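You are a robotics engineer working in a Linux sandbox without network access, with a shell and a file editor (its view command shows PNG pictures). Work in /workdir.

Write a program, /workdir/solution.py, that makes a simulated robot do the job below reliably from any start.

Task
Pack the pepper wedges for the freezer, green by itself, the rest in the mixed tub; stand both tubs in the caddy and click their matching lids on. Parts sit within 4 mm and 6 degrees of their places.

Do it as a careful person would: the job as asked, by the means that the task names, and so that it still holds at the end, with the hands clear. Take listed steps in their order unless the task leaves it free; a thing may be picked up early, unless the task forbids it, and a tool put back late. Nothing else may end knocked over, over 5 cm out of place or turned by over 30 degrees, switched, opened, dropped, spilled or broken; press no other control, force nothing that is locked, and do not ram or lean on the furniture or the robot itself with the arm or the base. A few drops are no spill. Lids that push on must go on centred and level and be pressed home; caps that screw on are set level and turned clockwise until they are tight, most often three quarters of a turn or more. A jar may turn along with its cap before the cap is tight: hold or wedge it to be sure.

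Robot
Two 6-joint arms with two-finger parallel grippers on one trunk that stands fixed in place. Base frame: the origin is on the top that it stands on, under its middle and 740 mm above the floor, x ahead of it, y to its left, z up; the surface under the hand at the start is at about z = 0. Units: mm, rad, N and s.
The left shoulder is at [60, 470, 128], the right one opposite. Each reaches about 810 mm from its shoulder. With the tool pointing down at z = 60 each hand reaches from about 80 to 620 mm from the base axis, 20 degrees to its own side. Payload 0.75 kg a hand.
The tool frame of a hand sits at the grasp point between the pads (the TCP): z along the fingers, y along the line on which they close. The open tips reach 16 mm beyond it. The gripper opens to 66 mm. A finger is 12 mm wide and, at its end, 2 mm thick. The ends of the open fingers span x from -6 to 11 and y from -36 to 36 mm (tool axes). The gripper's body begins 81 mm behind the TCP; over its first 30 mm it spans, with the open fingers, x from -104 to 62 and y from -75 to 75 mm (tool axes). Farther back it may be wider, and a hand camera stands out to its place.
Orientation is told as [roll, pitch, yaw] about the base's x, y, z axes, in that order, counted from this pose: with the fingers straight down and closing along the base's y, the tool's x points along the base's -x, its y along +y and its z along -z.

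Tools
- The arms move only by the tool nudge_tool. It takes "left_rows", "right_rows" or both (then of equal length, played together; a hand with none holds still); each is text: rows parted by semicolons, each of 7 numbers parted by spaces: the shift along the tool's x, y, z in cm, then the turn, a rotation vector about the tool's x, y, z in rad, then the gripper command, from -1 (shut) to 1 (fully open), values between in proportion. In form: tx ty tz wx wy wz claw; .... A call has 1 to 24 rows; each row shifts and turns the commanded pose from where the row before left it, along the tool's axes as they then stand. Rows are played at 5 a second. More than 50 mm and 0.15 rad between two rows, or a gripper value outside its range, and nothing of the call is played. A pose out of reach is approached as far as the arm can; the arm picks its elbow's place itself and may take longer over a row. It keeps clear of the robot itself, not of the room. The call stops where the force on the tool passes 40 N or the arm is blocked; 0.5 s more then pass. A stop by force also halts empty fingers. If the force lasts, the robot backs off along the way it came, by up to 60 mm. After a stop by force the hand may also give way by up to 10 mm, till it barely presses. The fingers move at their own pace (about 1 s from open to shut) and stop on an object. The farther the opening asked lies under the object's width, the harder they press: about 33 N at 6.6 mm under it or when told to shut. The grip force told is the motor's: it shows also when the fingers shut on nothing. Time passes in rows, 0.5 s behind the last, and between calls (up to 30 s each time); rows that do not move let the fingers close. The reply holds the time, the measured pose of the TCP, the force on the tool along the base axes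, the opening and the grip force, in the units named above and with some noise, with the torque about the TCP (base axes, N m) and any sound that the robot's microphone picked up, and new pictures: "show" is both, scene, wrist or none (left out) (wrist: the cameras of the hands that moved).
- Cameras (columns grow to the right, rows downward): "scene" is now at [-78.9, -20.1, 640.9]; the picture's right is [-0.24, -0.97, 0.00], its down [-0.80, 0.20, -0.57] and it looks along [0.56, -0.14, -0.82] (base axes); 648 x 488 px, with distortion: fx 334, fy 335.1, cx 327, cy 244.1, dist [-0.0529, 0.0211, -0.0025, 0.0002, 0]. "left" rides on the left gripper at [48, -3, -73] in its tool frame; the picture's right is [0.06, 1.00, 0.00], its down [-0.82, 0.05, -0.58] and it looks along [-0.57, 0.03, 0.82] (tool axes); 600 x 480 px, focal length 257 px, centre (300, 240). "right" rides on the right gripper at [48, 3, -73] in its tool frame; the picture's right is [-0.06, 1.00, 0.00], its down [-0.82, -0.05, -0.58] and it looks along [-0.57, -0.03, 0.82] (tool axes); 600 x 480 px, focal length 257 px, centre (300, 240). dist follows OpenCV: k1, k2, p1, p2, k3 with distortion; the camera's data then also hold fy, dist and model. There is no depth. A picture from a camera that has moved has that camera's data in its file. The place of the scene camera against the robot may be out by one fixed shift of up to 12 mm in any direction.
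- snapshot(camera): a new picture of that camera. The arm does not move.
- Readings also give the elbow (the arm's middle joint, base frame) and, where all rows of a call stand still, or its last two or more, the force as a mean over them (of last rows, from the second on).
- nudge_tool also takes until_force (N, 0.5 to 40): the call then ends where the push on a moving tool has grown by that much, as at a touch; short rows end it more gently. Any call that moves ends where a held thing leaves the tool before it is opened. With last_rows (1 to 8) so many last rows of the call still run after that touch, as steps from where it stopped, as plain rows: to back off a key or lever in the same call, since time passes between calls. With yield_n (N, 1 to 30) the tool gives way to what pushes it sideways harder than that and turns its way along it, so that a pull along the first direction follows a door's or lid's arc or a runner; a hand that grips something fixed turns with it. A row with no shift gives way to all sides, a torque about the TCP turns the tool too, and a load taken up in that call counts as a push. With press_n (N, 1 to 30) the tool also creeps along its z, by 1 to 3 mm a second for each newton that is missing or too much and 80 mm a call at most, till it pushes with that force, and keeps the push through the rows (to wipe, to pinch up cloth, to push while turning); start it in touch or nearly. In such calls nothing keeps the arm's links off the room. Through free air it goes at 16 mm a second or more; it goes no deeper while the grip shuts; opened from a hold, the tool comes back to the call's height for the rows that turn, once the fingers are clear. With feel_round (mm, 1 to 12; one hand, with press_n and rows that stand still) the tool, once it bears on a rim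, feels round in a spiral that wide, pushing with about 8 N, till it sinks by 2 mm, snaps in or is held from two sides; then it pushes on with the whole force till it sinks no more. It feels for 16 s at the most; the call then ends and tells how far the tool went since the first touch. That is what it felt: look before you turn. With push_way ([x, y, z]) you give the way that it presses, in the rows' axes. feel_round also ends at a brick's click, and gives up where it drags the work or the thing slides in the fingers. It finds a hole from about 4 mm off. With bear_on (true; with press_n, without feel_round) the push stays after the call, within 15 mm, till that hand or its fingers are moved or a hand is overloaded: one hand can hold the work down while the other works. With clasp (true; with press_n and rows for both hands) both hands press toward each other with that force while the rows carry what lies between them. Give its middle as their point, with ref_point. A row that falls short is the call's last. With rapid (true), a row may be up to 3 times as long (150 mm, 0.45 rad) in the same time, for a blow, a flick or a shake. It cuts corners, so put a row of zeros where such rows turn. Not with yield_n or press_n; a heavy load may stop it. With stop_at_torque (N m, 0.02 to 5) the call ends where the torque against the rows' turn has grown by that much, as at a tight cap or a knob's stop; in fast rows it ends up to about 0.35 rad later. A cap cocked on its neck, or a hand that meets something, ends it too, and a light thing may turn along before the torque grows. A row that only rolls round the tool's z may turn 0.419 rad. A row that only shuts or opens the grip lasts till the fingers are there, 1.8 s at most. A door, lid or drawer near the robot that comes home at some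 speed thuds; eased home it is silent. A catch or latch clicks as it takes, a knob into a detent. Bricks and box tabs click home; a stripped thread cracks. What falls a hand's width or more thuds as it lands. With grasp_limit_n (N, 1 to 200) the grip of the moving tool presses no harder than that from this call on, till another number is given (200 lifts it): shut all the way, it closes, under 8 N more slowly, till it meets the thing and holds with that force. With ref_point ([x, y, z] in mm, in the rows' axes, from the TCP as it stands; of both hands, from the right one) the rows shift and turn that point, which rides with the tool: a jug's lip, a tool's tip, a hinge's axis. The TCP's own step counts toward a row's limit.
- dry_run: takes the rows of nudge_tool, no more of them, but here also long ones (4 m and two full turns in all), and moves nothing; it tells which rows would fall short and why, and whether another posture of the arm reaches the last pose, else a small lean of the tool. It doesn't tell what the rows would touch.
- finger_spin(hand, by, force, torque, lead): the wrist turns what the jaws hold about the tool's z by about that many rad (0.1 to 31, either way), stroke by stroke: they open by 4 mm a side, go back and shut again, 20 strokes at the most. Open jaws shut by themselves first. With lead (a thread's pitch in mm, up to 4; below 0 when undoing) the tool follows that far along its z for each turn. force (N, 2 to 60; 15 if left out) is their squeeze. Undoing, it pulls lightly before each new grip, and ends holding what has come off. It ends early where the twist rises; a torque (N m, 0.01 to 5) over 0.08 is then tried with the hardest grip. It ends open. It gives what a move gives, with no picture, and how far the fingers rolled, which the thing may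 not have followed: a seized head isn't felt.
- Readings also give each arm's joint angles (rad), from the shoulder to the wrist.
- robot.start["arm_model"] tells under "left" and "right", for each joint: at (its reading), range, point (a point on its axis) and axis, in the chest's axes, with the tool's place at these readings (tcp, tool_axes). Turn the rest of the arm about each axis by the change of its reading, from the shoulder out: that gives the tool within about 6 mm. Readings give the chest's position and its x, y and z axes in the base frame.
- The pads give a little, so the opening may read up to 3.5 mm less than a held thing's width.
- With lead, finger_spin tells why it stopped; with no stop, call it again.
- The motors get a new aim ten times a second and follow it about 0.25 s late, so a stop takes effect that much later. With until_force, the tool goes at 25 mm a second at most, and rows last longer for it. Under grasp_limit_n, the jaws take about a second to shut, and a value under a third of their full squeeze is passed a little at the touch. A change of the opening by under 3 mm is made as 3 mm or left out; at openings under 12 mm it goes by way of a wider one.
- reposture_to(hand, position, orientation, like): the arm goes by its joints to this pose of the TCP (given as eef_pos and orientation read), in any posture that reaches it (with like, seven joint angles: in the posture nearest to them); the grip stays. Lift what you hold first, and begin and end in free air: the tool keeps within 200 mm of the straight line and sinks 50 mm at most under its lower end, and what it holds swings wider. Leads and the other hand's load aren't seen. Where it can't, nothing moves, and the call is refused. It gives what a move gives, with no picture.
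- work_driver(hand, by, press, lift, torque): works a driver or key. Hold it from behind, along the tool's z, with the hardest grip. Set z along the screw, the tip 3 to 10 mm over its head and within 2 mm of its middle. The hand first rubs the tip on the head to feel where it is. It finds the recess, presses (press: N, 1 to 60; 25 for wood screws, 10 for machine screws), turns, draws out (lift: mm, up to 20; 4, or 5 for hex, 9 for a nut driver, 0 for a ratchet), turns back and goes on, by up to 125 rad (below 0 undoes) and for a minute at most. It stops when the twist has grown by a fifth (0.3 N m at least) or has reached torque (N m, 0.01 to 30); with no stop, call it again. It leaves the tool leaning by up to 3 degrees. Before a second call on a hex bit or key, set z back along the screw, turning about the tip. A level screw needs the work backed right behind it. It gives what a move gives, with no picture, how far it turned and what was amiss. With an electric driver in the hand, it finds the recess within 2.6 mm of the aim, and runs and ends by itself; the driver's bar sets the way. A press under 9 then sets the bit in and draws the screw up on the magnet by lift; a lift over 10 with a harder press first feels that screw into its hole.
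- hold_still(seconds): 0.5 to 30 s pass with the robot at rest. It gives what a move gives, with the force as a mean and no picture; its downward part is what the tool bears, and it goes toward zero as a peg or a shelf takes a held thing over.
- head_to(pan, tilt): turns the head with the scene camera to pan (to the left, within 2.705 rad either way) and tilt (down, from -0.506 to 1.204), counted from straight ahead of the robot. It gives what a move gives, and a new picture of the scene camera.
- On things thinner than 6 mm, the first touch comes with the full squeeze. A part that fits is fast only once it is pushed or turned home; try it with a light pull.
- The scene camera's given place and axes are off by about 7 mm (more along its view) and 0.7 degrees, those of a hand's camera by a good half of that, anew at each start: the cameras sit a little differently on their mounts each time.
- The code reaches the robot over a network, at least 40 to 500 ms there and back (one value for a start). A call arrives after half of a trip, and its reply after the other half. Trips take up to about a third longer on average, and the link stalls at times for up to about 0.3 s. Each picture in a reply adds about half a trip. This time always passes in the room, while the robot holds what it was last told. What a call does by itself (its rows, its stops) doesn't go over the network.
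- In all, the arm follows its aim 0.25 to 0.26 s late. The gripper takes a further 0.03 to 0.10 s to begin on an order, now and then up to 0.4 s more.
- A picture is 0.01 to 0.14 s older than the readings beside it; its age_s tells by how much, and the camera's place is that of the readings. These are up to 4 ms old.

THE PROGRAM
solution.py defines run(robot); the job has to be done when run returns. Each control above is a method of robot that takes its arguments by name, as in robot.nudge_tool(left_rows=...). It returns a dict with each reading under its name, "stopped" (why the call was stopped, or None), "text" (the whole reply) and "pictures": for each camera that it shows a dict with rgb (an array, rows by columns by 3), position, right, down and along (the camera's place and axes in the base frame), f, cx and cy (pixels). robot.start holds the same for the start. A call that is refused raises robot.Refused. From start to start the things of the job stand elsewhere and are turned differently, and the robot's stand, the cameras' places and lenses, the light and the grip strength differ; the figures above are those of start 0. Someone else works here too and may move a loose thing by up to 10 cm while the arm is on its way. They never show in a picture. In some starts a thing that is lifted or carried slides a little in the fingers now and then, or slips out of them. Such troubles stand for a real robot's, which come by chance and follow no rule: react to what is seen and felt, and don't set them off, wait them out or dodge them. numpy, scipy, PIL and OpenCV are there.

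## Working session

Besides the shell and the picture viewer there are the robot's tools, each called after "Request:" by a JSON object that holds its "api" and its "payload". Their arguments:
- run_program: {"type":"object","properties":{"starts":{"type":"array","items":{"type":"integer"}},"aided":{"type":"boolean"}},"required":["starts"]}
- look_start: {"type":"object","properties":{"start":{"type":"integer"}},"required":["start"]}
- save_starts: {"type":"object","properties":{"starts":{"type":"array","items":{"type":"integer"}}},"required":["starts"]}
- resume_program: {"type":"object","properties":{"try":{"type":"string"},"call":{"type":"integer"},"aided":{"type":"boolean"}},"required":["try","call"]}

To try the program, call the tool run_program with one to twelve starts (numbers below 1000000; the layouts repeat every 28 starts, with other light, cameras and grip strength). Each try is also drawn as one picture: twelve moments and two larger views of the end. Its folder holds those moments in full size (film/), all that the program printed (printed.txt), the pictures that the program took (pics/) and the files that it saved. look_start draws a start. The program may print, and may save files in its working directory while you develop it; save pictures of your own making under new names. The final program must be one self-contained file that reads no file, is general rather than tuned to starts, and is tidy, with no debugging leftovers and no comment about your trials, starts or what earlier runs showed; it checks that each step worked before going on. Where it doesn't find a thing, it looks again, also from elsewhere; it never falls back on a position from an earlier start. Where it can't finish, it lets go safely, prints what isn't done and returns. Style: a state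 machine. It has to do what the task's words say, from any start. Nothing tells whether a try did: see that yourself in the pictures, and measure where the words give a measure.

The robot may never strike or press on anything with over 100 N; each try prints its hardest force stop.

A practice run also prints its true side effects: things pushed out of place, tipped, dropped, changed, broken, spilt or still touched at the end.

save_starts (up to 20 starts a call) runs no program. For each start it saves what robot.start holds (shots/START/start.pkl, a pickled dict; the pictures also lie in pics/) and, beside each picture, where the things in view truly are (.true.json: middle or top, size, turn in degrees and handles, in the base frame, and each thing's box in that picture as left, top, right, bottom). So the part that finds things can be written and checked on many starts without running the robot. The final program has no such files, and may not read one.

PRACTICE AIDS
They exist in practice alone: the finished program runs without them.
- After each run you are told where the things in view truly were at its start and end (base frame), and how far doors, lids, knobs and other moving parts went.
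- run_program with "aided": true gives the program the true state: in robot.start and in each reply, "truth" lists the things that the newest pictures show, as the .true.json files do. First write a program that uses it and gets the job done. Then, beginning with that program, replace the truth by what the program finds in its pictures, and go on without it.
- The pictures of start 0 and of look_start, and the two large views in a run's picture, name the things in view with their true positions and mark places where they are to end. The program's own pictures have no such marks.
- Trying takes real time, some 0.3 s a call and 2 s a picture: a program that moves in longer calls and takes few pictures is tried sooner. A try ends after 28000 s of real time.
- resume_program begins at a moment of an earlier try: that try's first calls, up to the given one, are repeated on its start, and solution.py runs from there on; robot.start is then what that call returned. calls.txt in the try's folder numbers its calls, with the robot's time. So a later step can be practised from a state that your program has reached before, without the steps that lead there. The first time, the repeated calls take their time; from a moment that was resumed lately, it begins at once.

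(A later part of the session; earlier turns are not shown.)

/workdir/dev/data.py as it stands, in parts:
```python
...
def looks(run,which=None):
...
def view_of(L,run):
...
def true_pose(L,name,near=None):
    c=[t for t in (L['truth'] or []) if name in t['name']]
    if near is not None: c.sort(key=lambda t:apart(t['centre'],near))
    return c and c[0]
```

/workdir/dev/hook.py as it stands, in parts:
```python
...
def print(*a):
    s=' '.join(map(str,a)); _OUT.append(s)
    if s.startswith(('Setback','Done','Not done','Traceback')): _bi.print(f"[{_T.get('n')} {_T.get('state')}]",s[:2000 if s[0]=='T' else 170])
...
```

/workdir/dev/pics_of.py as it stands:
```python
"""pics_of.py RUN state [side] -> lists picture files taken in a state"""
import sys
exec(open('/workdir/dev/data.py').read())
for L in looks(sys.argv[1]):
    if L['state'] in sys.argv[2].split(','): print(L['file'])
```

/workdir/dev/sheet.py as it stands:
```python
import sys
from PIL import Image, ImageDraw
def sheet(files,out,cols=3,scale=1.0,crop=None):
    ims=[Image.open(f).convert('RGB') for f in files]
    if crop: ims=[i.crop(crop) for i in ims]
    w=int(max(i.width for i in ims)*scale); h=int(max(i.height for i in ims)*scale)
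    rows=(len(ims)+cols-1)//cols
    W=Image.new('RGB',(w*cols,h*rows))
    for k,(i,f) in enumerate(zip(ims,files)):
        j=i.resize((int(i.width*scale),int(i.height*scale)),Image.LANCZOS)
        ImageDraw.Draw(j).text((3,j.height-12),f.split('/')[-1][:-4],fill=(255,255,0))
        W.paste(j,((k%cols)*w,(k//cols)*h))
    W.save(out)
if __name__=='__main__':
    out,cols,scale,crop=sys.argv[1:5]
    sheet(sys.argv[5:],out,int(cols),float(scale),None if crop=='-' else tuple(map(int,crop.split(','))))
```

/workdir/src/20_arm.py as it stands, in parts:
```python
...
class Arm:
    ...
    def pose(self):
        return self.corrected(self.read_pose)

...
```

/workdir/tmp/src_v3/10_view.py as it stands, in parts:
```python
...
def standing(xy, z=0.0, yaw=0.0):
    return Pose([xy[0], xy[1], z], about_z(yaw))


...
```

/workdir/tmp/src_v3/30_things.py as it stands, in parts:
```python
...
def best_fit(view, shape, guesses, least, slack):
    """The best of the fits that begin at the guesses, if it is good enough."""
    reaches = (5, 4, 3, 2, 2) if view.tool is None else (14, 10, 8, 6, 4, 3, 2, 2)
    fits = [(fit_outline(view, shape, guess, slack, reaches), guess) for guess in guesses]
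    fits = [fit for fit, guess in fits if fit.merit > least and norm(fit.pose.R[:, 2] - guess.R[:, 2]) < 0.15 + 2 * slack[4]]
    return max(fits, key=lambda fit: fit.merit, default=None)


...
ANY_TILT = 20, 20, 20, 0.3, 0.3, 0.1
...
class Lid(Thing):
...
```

View /workdir/runs/021_start19/film.png

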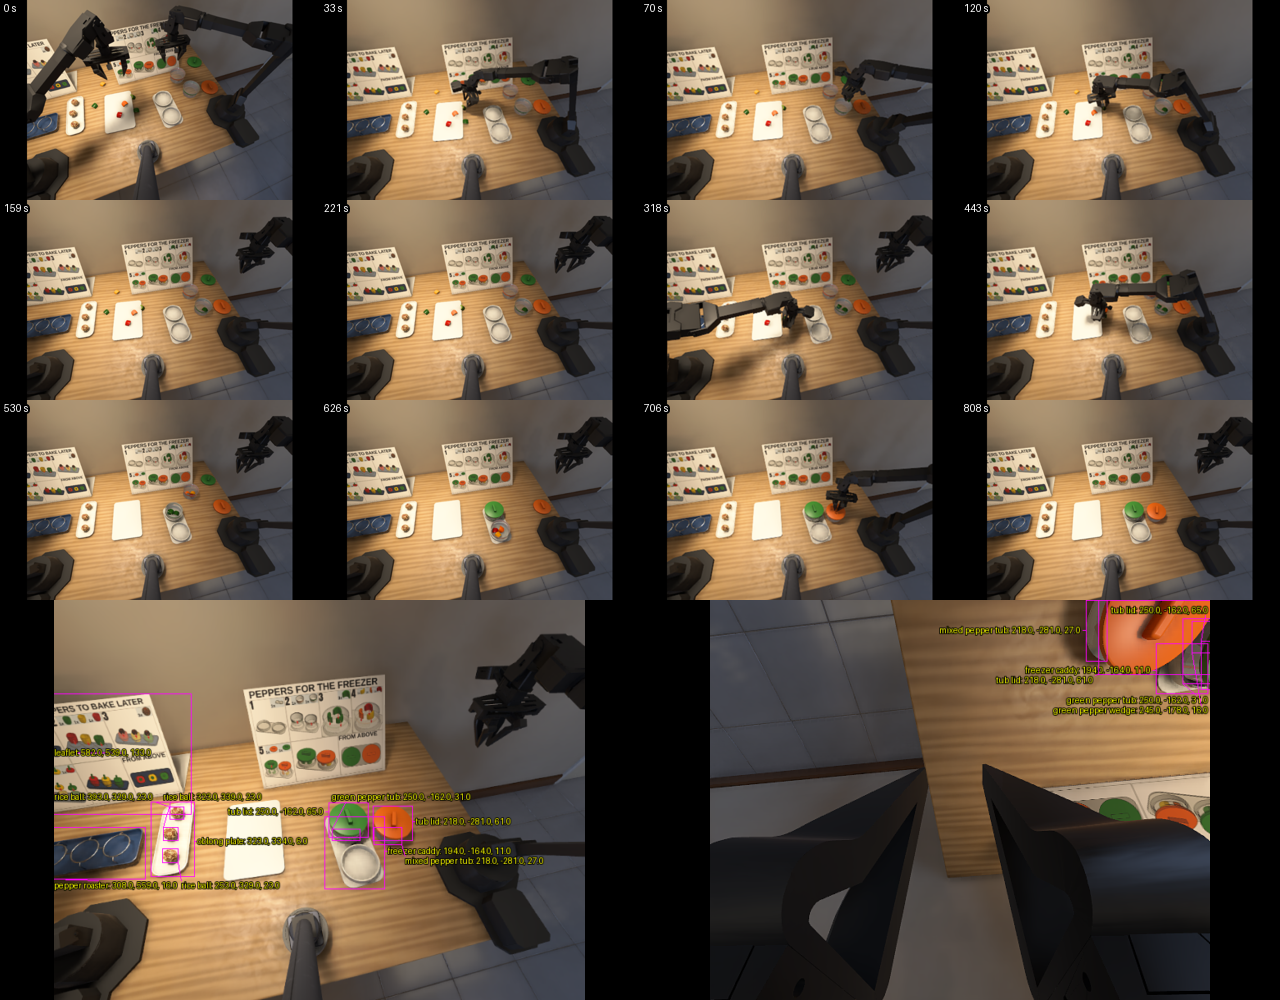

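```bash
cd /workdir; cat > dev/t_check.py <<'E'
exec(open('/workdir/dev/data.py').read())
for run in sorted(glob.glob('runs/0[12][0-9]_start*')):
    if int(run[5:8])<16 or not os.path.exists(run+'/log.pkl'): continue
    Ls=looks(run); k=0; out=[]
    for L in Ls:
        if L['state']=='check_lid':
            v=view_of(L,run); t=true_pose(L,'tub lid',v.tool.p); lid=Lid(COLOURS[min(k,1)]); k+=1
            f=best_fit(v,lid.shape,[standing(v.tool.p,51)],0.1,ANY_TILT)
            out.append('merit %.2f shown %.2f z %.1f lean %.3f'%(f.merit,f.shown,f.pose.p[2],f.pose.lean) if f else 'none')
    print(run,*out,sep=' | ')
E
python3 dev/t_check.py; sed -n '20,165p' runs/021_start19/trace.txt | grep -v -e '^   ! ' -e 'level tilt' | cut -c1-150
```

```text
runs/016_start0 | merit 0.93 shown 0.86 z 47.9 lean 0.008 | merit 0.79 shown 0.76 z 50.5 lean 0.054
runs/016_start13 | merit 0.80 shown 0.81 z 47.8 lean 0.012 | merit 0.92 shown 0.85 z 48.7 lean 0.005
runs/016_start17 | merit 0.90 shown 0.81 z 48.5 lean 0.005 | merit 0.87 shown 0.81 z 49.1 lean 0.012
runs/016_start2
runs/016_start20 | merit 0.85 shown 0.75 z 49.0 lean 0.008 | merit 0.87 shown 0.82 z 48.8 lean 0.023
runs/016_start4
runs/018_start15 | merit 0.80 shown 0.81 z 48.9 lean 0.032 | merit 0.85 shown 0.83 z 50.7 lean 0.008
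runs/018_start26 | merit 0.91 shown 0.83 z 47.8 lean 0.016 | merit 0.84 shown 0.76 z 43.6 lean 0.028
runs/018_start4 | merit 0.86 shown 0.79 z 47.3 lean 0.011 | merit 0.83 shown 0.82 z 48.2 lean 0.017
runs/019_start1 | merit 0.80 shown 0.81 z 48.7 lean 0.042 | merit 0.78 shown 0.81 z 48.7 lean 0.016
runs/019_start2 | merit 0.86 shown 0.82 z 48.1 lean 0.011 | merit 0.86 shown 0.82 z 46.5 lean 0.057
runs/019_start3 | merit 0.90 shown 0.81 z 47.1 lean 0.018 | merit 0.82 shown 0.81 z 47.8 lean 0.022
runs/019_start5 | merit 0.89 shown 0.79 z 46.6 lean 0.021 | merit 0.87 shown 0.81 z 46.7 lean 0.008
runs/019_start7 | merit 0.89 shown 0.82 z 49.0 lean 0.012 | merit 0.81 shown 0.82 z 49.4 lean 0.020
runs/020_start10 | merit 0.90 shown 0.81 z 48.8 lean 0.012 | merit 0.84 shown 0.83 z 48.8 lean 0.024
runs/020_start11 | merit 0.88 shown 0.82 z 48.4 lean 0.028 | merit 0.92 shown 0.85 z 48.5 lean 0.016
runs/020_start6 | merit 0.89 shown 0.85 z 48.0 lean 0.011 | merit 0.83 shown 0.85 z 48.3 lean 0.012
runs/020_start8 | merit 0.90 shown 0.81 z 48.3 lean 0.004 | merit 0.78 shown 0.82 z 48.0 lean 0.007
runs/020_start9 | merit 0.83 shown 0.82 z 47.0 lean 0.020 | merit 0.87 shown 0.83 z 47.5 lean 0.005
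runs/021_start11 | merit 0.81 shown 0.74 z 48.0 lean 0.399 | merit 0.91 shown 0.82 z 49.0 lean 0.025
runs/021_start12 | merit 0.90 shown 0.86 z 47.6 lean 0.009 | merit 0.87 shown 0.83 z 47.5 lean 0.010
runs/021_start16 | merit 0.91 shown 0.82 z 48.6 lean 0.012 | merit 0.76 shown 0.79 z 49.1 lean 0.010
runs/021_start19 | merit 0.92 shown 0.85 z 47.8 lean 0.017 | merit 0.75 shown 0.82 z 48.9 lean 0.099
runs/021_start25 | merit 0.91 shown 0.85 z 48.4 lean 0.009 | merit 0.82 shown 0.81 z 49.7 lean 0.023
     13 to [ 280. -490.  260.] 2 miss [-1.3 -0.1 -0.8] 0.3 lean 0 tw 0.1 F [2.3, 0.7, -7.3]
     wedges [('m', 476, 160, 12), ('g', 321, -2, 4), ('g', 335, 220, 10), ('g', 231, 1, 1), ('m', 234, 95, 0)] leaflets [array([475.5, 527.7]), array(
[14] t=26 pick_wedge right ('green', array([320.8,  -1.9,  12. ]))
     15 to [320.8  -1.9 105. ] 2 miss [ 2.3  0.7 -4.4] 0.8 lean 0 tw -0.0 F [-11.2, -20.2, -4.8]
     wedge [326.6   0.8  13.8] axis z -0.7 crown z 0.7 misfit 0.4 (array([1.6, 1.8, 2.8]), [-5.0, 27.0])
     17 to [329.6 -15.9  64.6] 2 miss [-1.  -3.1 -3.6] 0.3 lean 24 tw 0.8 F [8.5, 13.0, 0.4]
     wedge [325.5  -1.7  14.6] axis z -0.9 crown z 0.5 misfit 0.3 (array([ 0.5, -0.7,  3.6]), [-5.0, 27.0])
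     19 to [323.9   4.1  60.5] 2 miss [ 1.2 -1.3 -1. ] 0.2 lean 0 tw 0.8 F [-10.4, -20.0, -3.8]
     wedge [325.3   1.   13.8] axis z -0.7 crown z 0.7 misfit 0.3 (array([0.3, 2. , 2.8]), [-5.0, 27.0])
     21 to [324.4   6.4  39.5] 1 miss [-0.6  1.4 -1.8] 0.5 lean 0 tw 0.7 F [-0.3, -0.2, 3.5]
     22 to [324.4   6.4  22.5] 1 miss [0.8 2.2 4. ] 0.4 lean 0 tw 0.7 F [6.2, 12.2, 15.6]
     23 to [324.4   6.4  18.5] 1 miss [0.6 2.1 7.7] 1.2 lean 0 tw 0.7 F [0.3, 5.7, 16.1]
Setback: the right hand has come down on something
[23] t=41 recover right 
     grip (58.8,) 58.3
     25 to [323.7   7.8  95.1] 1 miss [ 1.7 -2.9 -7.3] 0.9 lean 1 tw 0.7 F [0.5, -0.9, -7.5]
[25] t=44 survey right 
     26 to [ 280. -490.  260.] 2 miss [-1.5  0.7 -2.5] 0.1 lean 0 tw 0.1 F [-2.7, 2.0, -6.9]
     wedges [('m', 476, 160, 12), ('g', 321, -2, 4), ('g', 335, 220, 10), ('g', 230, 0, 3), ('m', 238, 96, 0)] leaflets [array([475.6, 527.7]), array(
[27] t=50 pick_wedge right ('green', array([229.9,  -0.3,  12. ]))
     28 to [229.9  -0.3 105. ] 2 miss [ 2.2 -2.4 -1.9] 0.7 lean 0 tw -0.0 F [-6.4, -17.5, -3.0]
     wedge [233.5   5.7   6.9] axis z 0.0 crown z 1.0 misfit 0.5 (array([ 1.5,  2.7, -1.1]), [0.0, 15.0])
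     30 to [233.8   8.7  62.5] 2 miss [-0.   1.4 -3.4] 0.2 lean 0 tw 0.3 F [-0.4, -4.9, 2.1]
     wedge [233.5   4.7   6.9] axis z 0.0 crown z 1.0 misfit 0.3 (array([ 1.5,  1.7, -1.1]), [0.0, 15.0])
     32 to [233.8   7.6  41.5] 1 miss [-0.6 -1.6 -3.2] 0.2 lean 0 tw 0.3 F [0.6, 3.2, 4.6]
     33 to [233.8   7.6  24.5] 1 miss [ 0.8 -0.6 -2. ] 0.2 lean 0 tw 0.3 F [1.4, 3.2, 5.0]
     34 to [233.8   7.6  20.5] 1 miss [ 0.  -0.6 -1.8] 0.5 lean 0 tw 0.3 F [-0.9, -1.5, 3.8]
     grip (0, 6) 25.7
     36 to [233.9   6.8  47.4] 1 miss [0.5 1.  3.2] 0.2 lean 1 tw 0.3 F [0.4, -0.9, -7.5]
[36] t=64 drop_wedge right 
     38 to [ 249.8 -338.4  125. ] 4 miss [-2.7  1.4  2.3] 0.6 lean 0 tw -0.0 F [-0.2, 1.4, -7.7]
     sight green tub True [ 249.6 -339.     0.1] [ 0.6 -3. ] merit 0.52 
     40 to [ 235.6 -348.6   83.1] 1 miss [-0.1 -0.1 -1.9] 0.1 lean 0 tw -0.0 F [0.3, -0.2, 6.7]
     41 to [ 235.6 -348.6   45.1] 1 miss [-1.4  0.  -0.1] 0.4 lean 0 tw -0.0 F [-0.6, 1.3, 5.8]
     grip (33.7,) 33.8
     43 to [ 234.6 -348.5  124.8] 1 miss [ 0.3 -0.9  1.9] 0.6 lean 0 tw -0.0 F [0.9, 0.7, -8.8]
     sight green tub True [ 249.1 -339.6   -1. ] [ 0.1 -2.6] merit 0.55 
[44] t=79 pick_wedge right ('green', array([323.4,   3.5,  14.6]))
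     45 to [323.4   3.5 105. ] 2 miss [-0.2 -0.5 -2.1] 0.5 lean 3 tw -0.9 F [-11.3, -19.1, -3.9]
     wedge [325.6  -0.3  14.6] axis z -0.9 crown z 0.5 misfit 0.4 (array([0.6, 0.7, 3.6]), [-5.0, 27.0])
     47 to [325.1   5.7  60.5] 2 miss [ 0.7 -0.9 -5.4] 0.9 lean 0 tw 0.6 F [-9.4, -17.7, -1.6]
     wedge [325.8   0.8  13.8] axis z -0.7 crown z 0.7 misfit 0.3 (array([0.8, 1.8, 2.8]), [-5.0, 27.0])
     49 to [328.7 -15.9  64.6] 2 miss [ 0.  -0.1  3. ] 0.3 lean 24 tw 0.8 F [10.5, 15.5, -1.7]
     wedge [325.6  -1.5  14.6] axis z -0.9 crown z 0.5 misfit 0.3 (array([ 0.6, -0.5,  3.6]), [-5.0, 27.0])
     51 to [324.1   4.3  60.5] 2 miss [-0.4 -0.8 -0.3] 0.1 lean 0 tw 0.8 F [-10.5, -19.5, -1.7]
     wedge [325.2   1.   13.8] axis z -0.7 crown z 0.7 misfit 0.3 (array([0.2, 2. , 2.8]), [-5.0, 27.0])
     53 to [324.2   6.4  39.5] 1 miss [ 0.6  0.4 -0.4] 0.1 lean 0 tw 0.7 F [1.9, 3.7, 5.0]
     54 to [324.2   6.4  22.5] 1 miss [0.9 1.8 3.2] 0.4 lean 0 tw 0.7 F [4.9, 5.6, 11.2]
     55 to [324.2   6.4  18.5] 1 miss [1.2 2.2 7. ] 0.7 lean 0 tw 0.7 F [5.3, 10.4, 17.0]
Setback: the right hand has come down on something
[55] t=96 recover right 
     grip (58.2,) 57.8
     57 to [323.7   8.3  95.3] 1 miss [-0.1 -0.9 -1.8] 0.3 lean 1 tw 0.7 F [-0.2, -1.6, -7.0]
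[57] t=100 survey right 
     58 to [ 280. -490.  260.] 2 miss [-2.8  2.1 -0.7] 0.2 lean 0 tw 0.1 F [-1.6, 1.3, -7.9]
     wedges [('m', 476, 160, 12), ('g', 321, -1, 3), ('g', 335, 220, 10), ('m', 240, 98, 0)] leaflets [array([475.6, 527.7]), array([ 439.5, -147.2])]
[59] t=105 pick_wedge right ('green', array([321.4,  -1.4,  12. ]))
     60 to [321.4  -1.4 105. ] 2 miss [ 4.  -2.3 -2.3] 0.6 lean 1 tw -1.5 F [-10.2, -19.4, -5.1]
     wedge [325.4  -0.2  14.6] axis z -0.9 crown z 0.5 misfit 0.5 (array([0.4, 0.8, 3.6]), [-5.0, 27.0])
     62 to [328.4   0.   71.5] 2 miss [-1.3 -2.5 -8.5] 1.0 lean 0 tw -0.9 F [-10.2, -18.1, -2.2]
     wedge [325.2  -0.8  14.6] axis z -0.9 crown z 0.5 misfit 0.4 (array([0.2, 0.2, 3.6]), [-5.0, 27.0])
     64 to [328.2  -0.8  50.5] 1 miss [-0.5 -0.4 -2.9] 0.2 lean 0 tw -1.0 F [2.0, 4.9, 4.6]
     65 to [328.2  -0.8  33.5] 1 miss [ 0.3 -0.1 -0.2] 0.3 lean 0 tw -1.0 F [0.2, 0.9, 3.2]
     66 to [328.2  -0.8  29.5] 1 miss [ 0.  -0.5 -0.8] 0.3 lean 0 tw -1.0 F [-2.8, -5.3, 3.1]
     grip (0, 6) 14.6
Setback: the right hand stopped in row 3 (right hand): the held thing left the tool; the commanded pose is now the measured one
[68] t=122 recover right 
     grip (0,) 0.0
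     grip (8.0,) 8.1
     71 to [330.4  -0.2  94.9] 1 miss [-0.3 -0.6  0.8] 0.1 lean 0 tw -1.0 F [5.2, 9.5, -3.1]
[71] t=127 survey right 
     72 to [ 280. -490.  260.] 2 miss [-1.   1.6 -3. ] 0.1 lean 0 tw 0.1 F [1.8, 1.6, -7.0]
     wedges [('m', 476, 160, 12), ('g', 322, 4, 5), ('g', 335, 220, 10), ('m', 240, 98, 0)] leaflets [array([475.6, 527.7]), array([ 439.5, -147.1])]
[73] t=132 pick_wedge right ('green', array([321.7,   3.8,  12. ]))
     74 to [321.7   3.8 105. ] 2 miss [ 0.5 -1.7  0.6] 0.5 lean 3 tw -2.4 F [-10.2, -19.8, -4.9]
     wedge [325.9   5.6  14.7] axis z -0.5 crown z 0.9 misfit 0.5 (array([-1.1, -0.4,  3.7]), [-4.0, 26.0])
     76 to [328.9  -1.2  70.4] 2 miss [0.7 0.4 0. ] 0.1 lean 7 tw -1.0 F [4.1, 8.2, 0.1]
     wedge [327.1   4.7  13.4] axis z -0.5 crown z 0.9 misfit 0.4 (array([ 0.1, -1.3,  2.4]), [-4.0, 26.0])
     78 to [330.1   0.2  49.6] 1 miss [ 0.8 -0.6 -3.8] 0.1 lean 7 tw -1.0 F [1.9, 4.3, 4.5]
     79 to [330.1   2.2  32.7] 1 miss [-1.  -1.7 -2.8] 0.3 lean 7 tw -1.0 F [-0.6, -0.5, 2.4]
     80 to [330.1   2.7  28.7] 1 miss [-0.2 -0.3 -0.3] 0.1 lean 7 tw -1.0 F [-8.6, -14.2, 1.9]
     grip (0, 6) 15.4
Setback: the right hand stopped in row 4 (right hand): the held thing left the tool; the commanded pose is now the measured one
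[82] t=150 recover right 
     grip (0,) 0.0
     grip (8.0,) 8.1
     85 to [329.   -2.5  94.6] 1 miss [ 1.8 -0.1  1.4] 0.2 lean 7 tw -1.0 F [4.8, 7.6, -2.5]
[85] t=155 survey right 
     86 to [ 280. -490.  260.] 2 miss [-2.7 -0.8 -3. ] 0.2 lean 0 tw 0.1 F [1.1, 0.7, -7.2]
     wedges [('m', 476, 161, 12), ('g', 324, 7, 3), ('g', 335, 220, 10), ('m', 240, 98, 0)] leaflets [array([475.6, 527.7]), array([ 439.4, -147.1])]
[87] t=159 pick_wedge right ('green', array([323.5,   6.8,  12. ]))
     88 to [323.5   6.8 105. ] 2 miss [ 1.7 -0.8 -3. ] 0.8 lean 4 tw -2.7 F [-10.1, -19.5, -4.0]
     wedge [324.8  10.1  15.8] axis z -1.0 crown z 0.0 misfit 0.5 (array([-2.2,  2.1,  4.8]), [-5.0, 28.0])
     91 to [325.   15.9  70.6] 2 miss [-0.9 -1.6 -6.8] 1.2 lean 1 tw 0.4 F [-3.5, -8.6, -4.2]
     wedge [327.2   8.9  14.6] axis z -0.9 crown z 0.5 misfit 0.5 (array([0.2, 0.9, 3.6]), [-5.0, 28.0])
     93 to [327.2  -7.1  64.6] 2 miss [1.8 0.1 1.4] 0.4 lean 24 tw 0.6 F [9.5, 15.4, -1.4]
     wedge [326.9   7.5  14.6] axis z -0.9 crown z 0.5 misfit 0.4 (array([-0.1, -0.5,  3.6]), [-5.0, 28.0])
     95 to [326.2  13.1  60.7] 2 miss [ 1.3  0.5 -1.1] 0.2 lean 0 tw 0.6 F [-10.7, -21.9, -2.2]
     wedge [327.6   9.8  13.8] axis z -0.7 crown z 0.7 misfit 0.5 (array([0.6, 1.8, 2.8]), [-5.0, 28.0])
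     97 to [326.9  14.8  39.9] 1 miss [-0.9  0.6 -2.3] 0.1 lean 1 tw 0.6 F [1.9, 2.4, 5.1]
     98 to [327.1  15.1  22.9] 1 miss [-0.7  0.7  3.1] 0.2 lean 1 tw 0.6 F [1.8, 4.7, 12.8]
     99 to [327.1  15.2  18.9] 1 miss [-0.3  1.5  7. ] 0.7 lean 1 tw 0.6 F [5.1, 10.5, 17.7]
Setback: the right hand has come down on something
[99] t=181 recover right 
     grip (59.3,) 59.1
     101 to [326.4  15.   95.3] 1 miss [ 2.8  0.5 -0.8] 0.5 lean 2 tw 0.6 F [-1.0, -0.8, -7.2]
[101] t=185 survey right 
     102 to [ 280. -490.  260.] 2 miss [-2.2  2.5 -5. ] 0.6 lean 0 tw 0.1 F [-1.3, 1.5, -7.1]
     wedges [('m', 476, 160, 12), ('g', 323, 7, 4), ('g', 335, 220, 10), ('m', 240, 99, 0)] leaflets [array([475.6, 527.7]), array([ 439.5, -147.1])]
[103] t=190 pick_wedge right ('green', array([323. ,   6.7,  12. ]))
     104 to [323.    6.7 105. ] 2 miss [ 2.  -2.7 -3.7] 0.6 lean 4 tw -2.7 F [-10.3, -19.5, -4.4]
     wedge [325.5  10.5  15.8] axis z 1.0 crown z 0.0 misfit 0.5 (array([-1.5,  2.5,  4.8]), [-5.0, 27.0])
     107 to [325.4  15.8  70.5] 2 miss [0.3 0.4 1. ] 0.4 lean 1 tw 0.5 F [2.9, 4.2, 4.7]
     wedge [327.7   9.8  13.8] axis z -0.7 crown z 0.7 misfit 0.3 (array([0.7, 1.8, 2.8]), [-5.0, 27.0])
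     109 to [327.7  -7.1  64.6] 2 miss [ 2.  -0.6  3.2] 0.6 lean 24 tw 0.6 F [9.6, 14.9, -1.6]
     wedge [327.3   7.1  14.6] axis z -0.9 crown z 0.5 misfit 0.3 (array([ 0.3, -0.9,  3.6]), [-5.0, 27.0])
     111 to [326.6  12.8  60.7] 2 miss [-0.2  0.3  1.7] 0.4 lean 0 tw 0.6 F [-10.4, -20.9, -2.8]
     wedge [327.2   9.9  13.8] axis z -0.7 crown z 0.7 misfit 0.3 (array([0.2, 1.9, 2.8]), [-5.0, 27.0])
     113 to [327.2  -7.1  64.6] 2 miss [ 0.6 -1.6  3.1] 0.4 lean 24 tw 0.6 F [10.8, 15.3, -1.5]
     wedge [327.3   7.3  14.6] axis z -0.9 crown z 0.5 misfit 0.4 (array([ 0.3, -0.7,  3.6]), [-5.0, 27.0])
     115 to [326.6  13.   60.7] 2 miss [ 1.3 -0.3  1.2] 0.1 lean 0 tw 0.6 F [-8.8, -16.6, -1.8]
     wedge [327.4   9.4  13.8] axis z -0.7 crown z 0.7 misfit 0.4 (array([0.4, 1.4, 2.8]), [-5.0, 27.0])
Setback: the grasp keeps shifting
[116] t=212 recover right 
     grip (59.0,) 59.1
     118 to [327.9  12.6  95.1] 1 miss [-2.2  0.9  0.3] 0.3 lean 0 tw 0.6 F [-0.4, -0.9, -6.8]
[118] t=216 survey right 
```

```bash
cd /workdir; python3 dev/pics_of.py runs/021_start19 pick_wedge | head -30 | tr '\n' ' '; echo; sed -n '165,190p' runs/021_start19/trace.txt | grep -v -e '^   ! ' -e 'level tilt' | cut -c1-150; F=$(python3 dev/pics_of.py runs/021_start19 pick_wedge | sed -n '1p;2p;3p;7p;10p;11p;12p;13p;14p'); python3 dev/sheet.py tmp/a.png 3 1.3 100,40,500,340 $F
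```

```text
runs/021_start19/pics/019_right.png runs/021_start19/pics/022_right.png runs/021_start19/pics/024_right.png runs/021_start19/pics/035_right.png runs/021_start19/pics/038_right.png runs/021_start19/pics/057_right.png runs/021_start19/pics/059_right.png runs/021_start19/pics/062_right.png runs/021_start19/pics/064_right.png runs/021_start19/pics/075_right.png runs/021_start19/pics/078_right.png runs/021_start19/pics/092_right.png runs/021_start19/pics/095_right.png runs/021_start19/pics/109_right.png runs/021_start19/pics/113_right.png runs/021_start19/pics/115_right.png runs/021_start19/pics/117_right.png runs/021_start19/pics/127_right.png runs/021_start19/pics/131_right.png runs/021_start19/pics/133_right.png runs/021_start19/pics/135_right.png runs/021_start19/pics/137_right.png runs/021_start19/pics/140_right.png runs/021_start19/pics/146_right.png runs/021_start19/pics/150_right.png runs/021_start19/pics/169_left.png runs/021_start19/pics/171_left.png runs/021_start19/pics/186_left.png runs/021_start19/pics/189_left.png runs/021_start19/pics/203_left.png 
[118] t=216 survey right 
     119 to [ 280. -490.  260.] 2 miss [-0.8 -0.3 -0.7] 0.6 lean 0 tw 0.1 F [-3.4, 1.8, -7.8]
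     wedges [('m', 476, 161, 12), ('g', 323, 7, 4), ('g', 335, 220, 10), ('m', 240, 99, 0)] leaflets [array([475.6, 527.7]), array([ 439.5, -147.1])]
[120] t=221 pick_wedge right ('green', array([323. ,   6.7,  12. ]))
     121 to [323.    6.7 105. ] 2 miss [-0.1  0.8 -2.4] 0.5 lean 4 tw -2.7 F [-9.9, -20.2, -4.4]
     wedge [325.1  10.9  15.8] axis z 1.0 crown z 0.0 misfit 0.5 (array([-1.9,  2.9,  4.8]), [-5.0, 27.0])
     124 to [325.1   9.8  69.7] 2 miss [ 0.8 -1.4 -0.3] 0.1 lean 8 tw 0.5 F [-0.3, -1.1, 1.3]
     wedge [327.4   8.3  14.6] axis z -0.9 crown z 0.5 misfit 0.4 (array([0.4, 0.3, 3.6]), [-5.0, 27.0])
     126 to [327.4  10.8  40.3] 1 miss [-0.3 -2.  -5.1] 0.7 lean 8 tw 0.5 F [-6.9, -9.7, 1.1]
     127 to [327.4  11.4  35.6] 1 miss [ 1.8  1.2 -0.2] 0.4 lean 8 tw 0.5 F [-1.6, -4.1, 2.1]
     128 to [327.4  13.2  23.4] 1 miss [ 0.6 -0.3  1.5] 0.4 lean 8 tw 0.5 F [5.0, 5.9, 11.4]
     129 to [327.4  13.7  19.5] 1 miss [1.  1.3 5.4] 0.6 lean 8 tw 0.5 F [-8.5, -16.4, 6.5]
     grip (0, 6) 32.4
     131 to [327.1  18.   54.7] 1 miss [-0.3 -1.7  1.2] 0.7 lean 9 tw 0.5 F [-0.8, -0.4, -7.3]
[131] t=244 drop_wedge right 
     133 to [ 249.4 -339.3  125. ] 4 miss [-3.1 -1.5  0.7] 0.3 lean 0 tw -0.0 F [8.4, 6.7, 0.1]
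     sight green tub True [ 249.4 -339.7    0.5] [ 0.4 -2.7] merit 0.49 
     135 to [ 261.7 -331.2   87.5] 1 miss [-1.3 -1.5 -1.2] 0.3 lean 0 tw 0.0 F [-0.2, 0.9, 5.7]
     136 to [ 261.7 -331.2   49.5] 1 miss [ 0.3 -1.1 -0. ] 0.3 lean 0 tw 0.0 F [1.1, -0.1, 6.3]
     grip (40.4,) 40.5
     138 to [ 261.8 -332.   125. ] 1 miss [ 0.3 -0.6  1.4] 0.3 lean 0 tw -0.0 F [1.7, 0.2, -8.2]
     sight green tub True [ 249.5 -340.5    0.1] [ 0.5 -3.5] merit 0.64 
```

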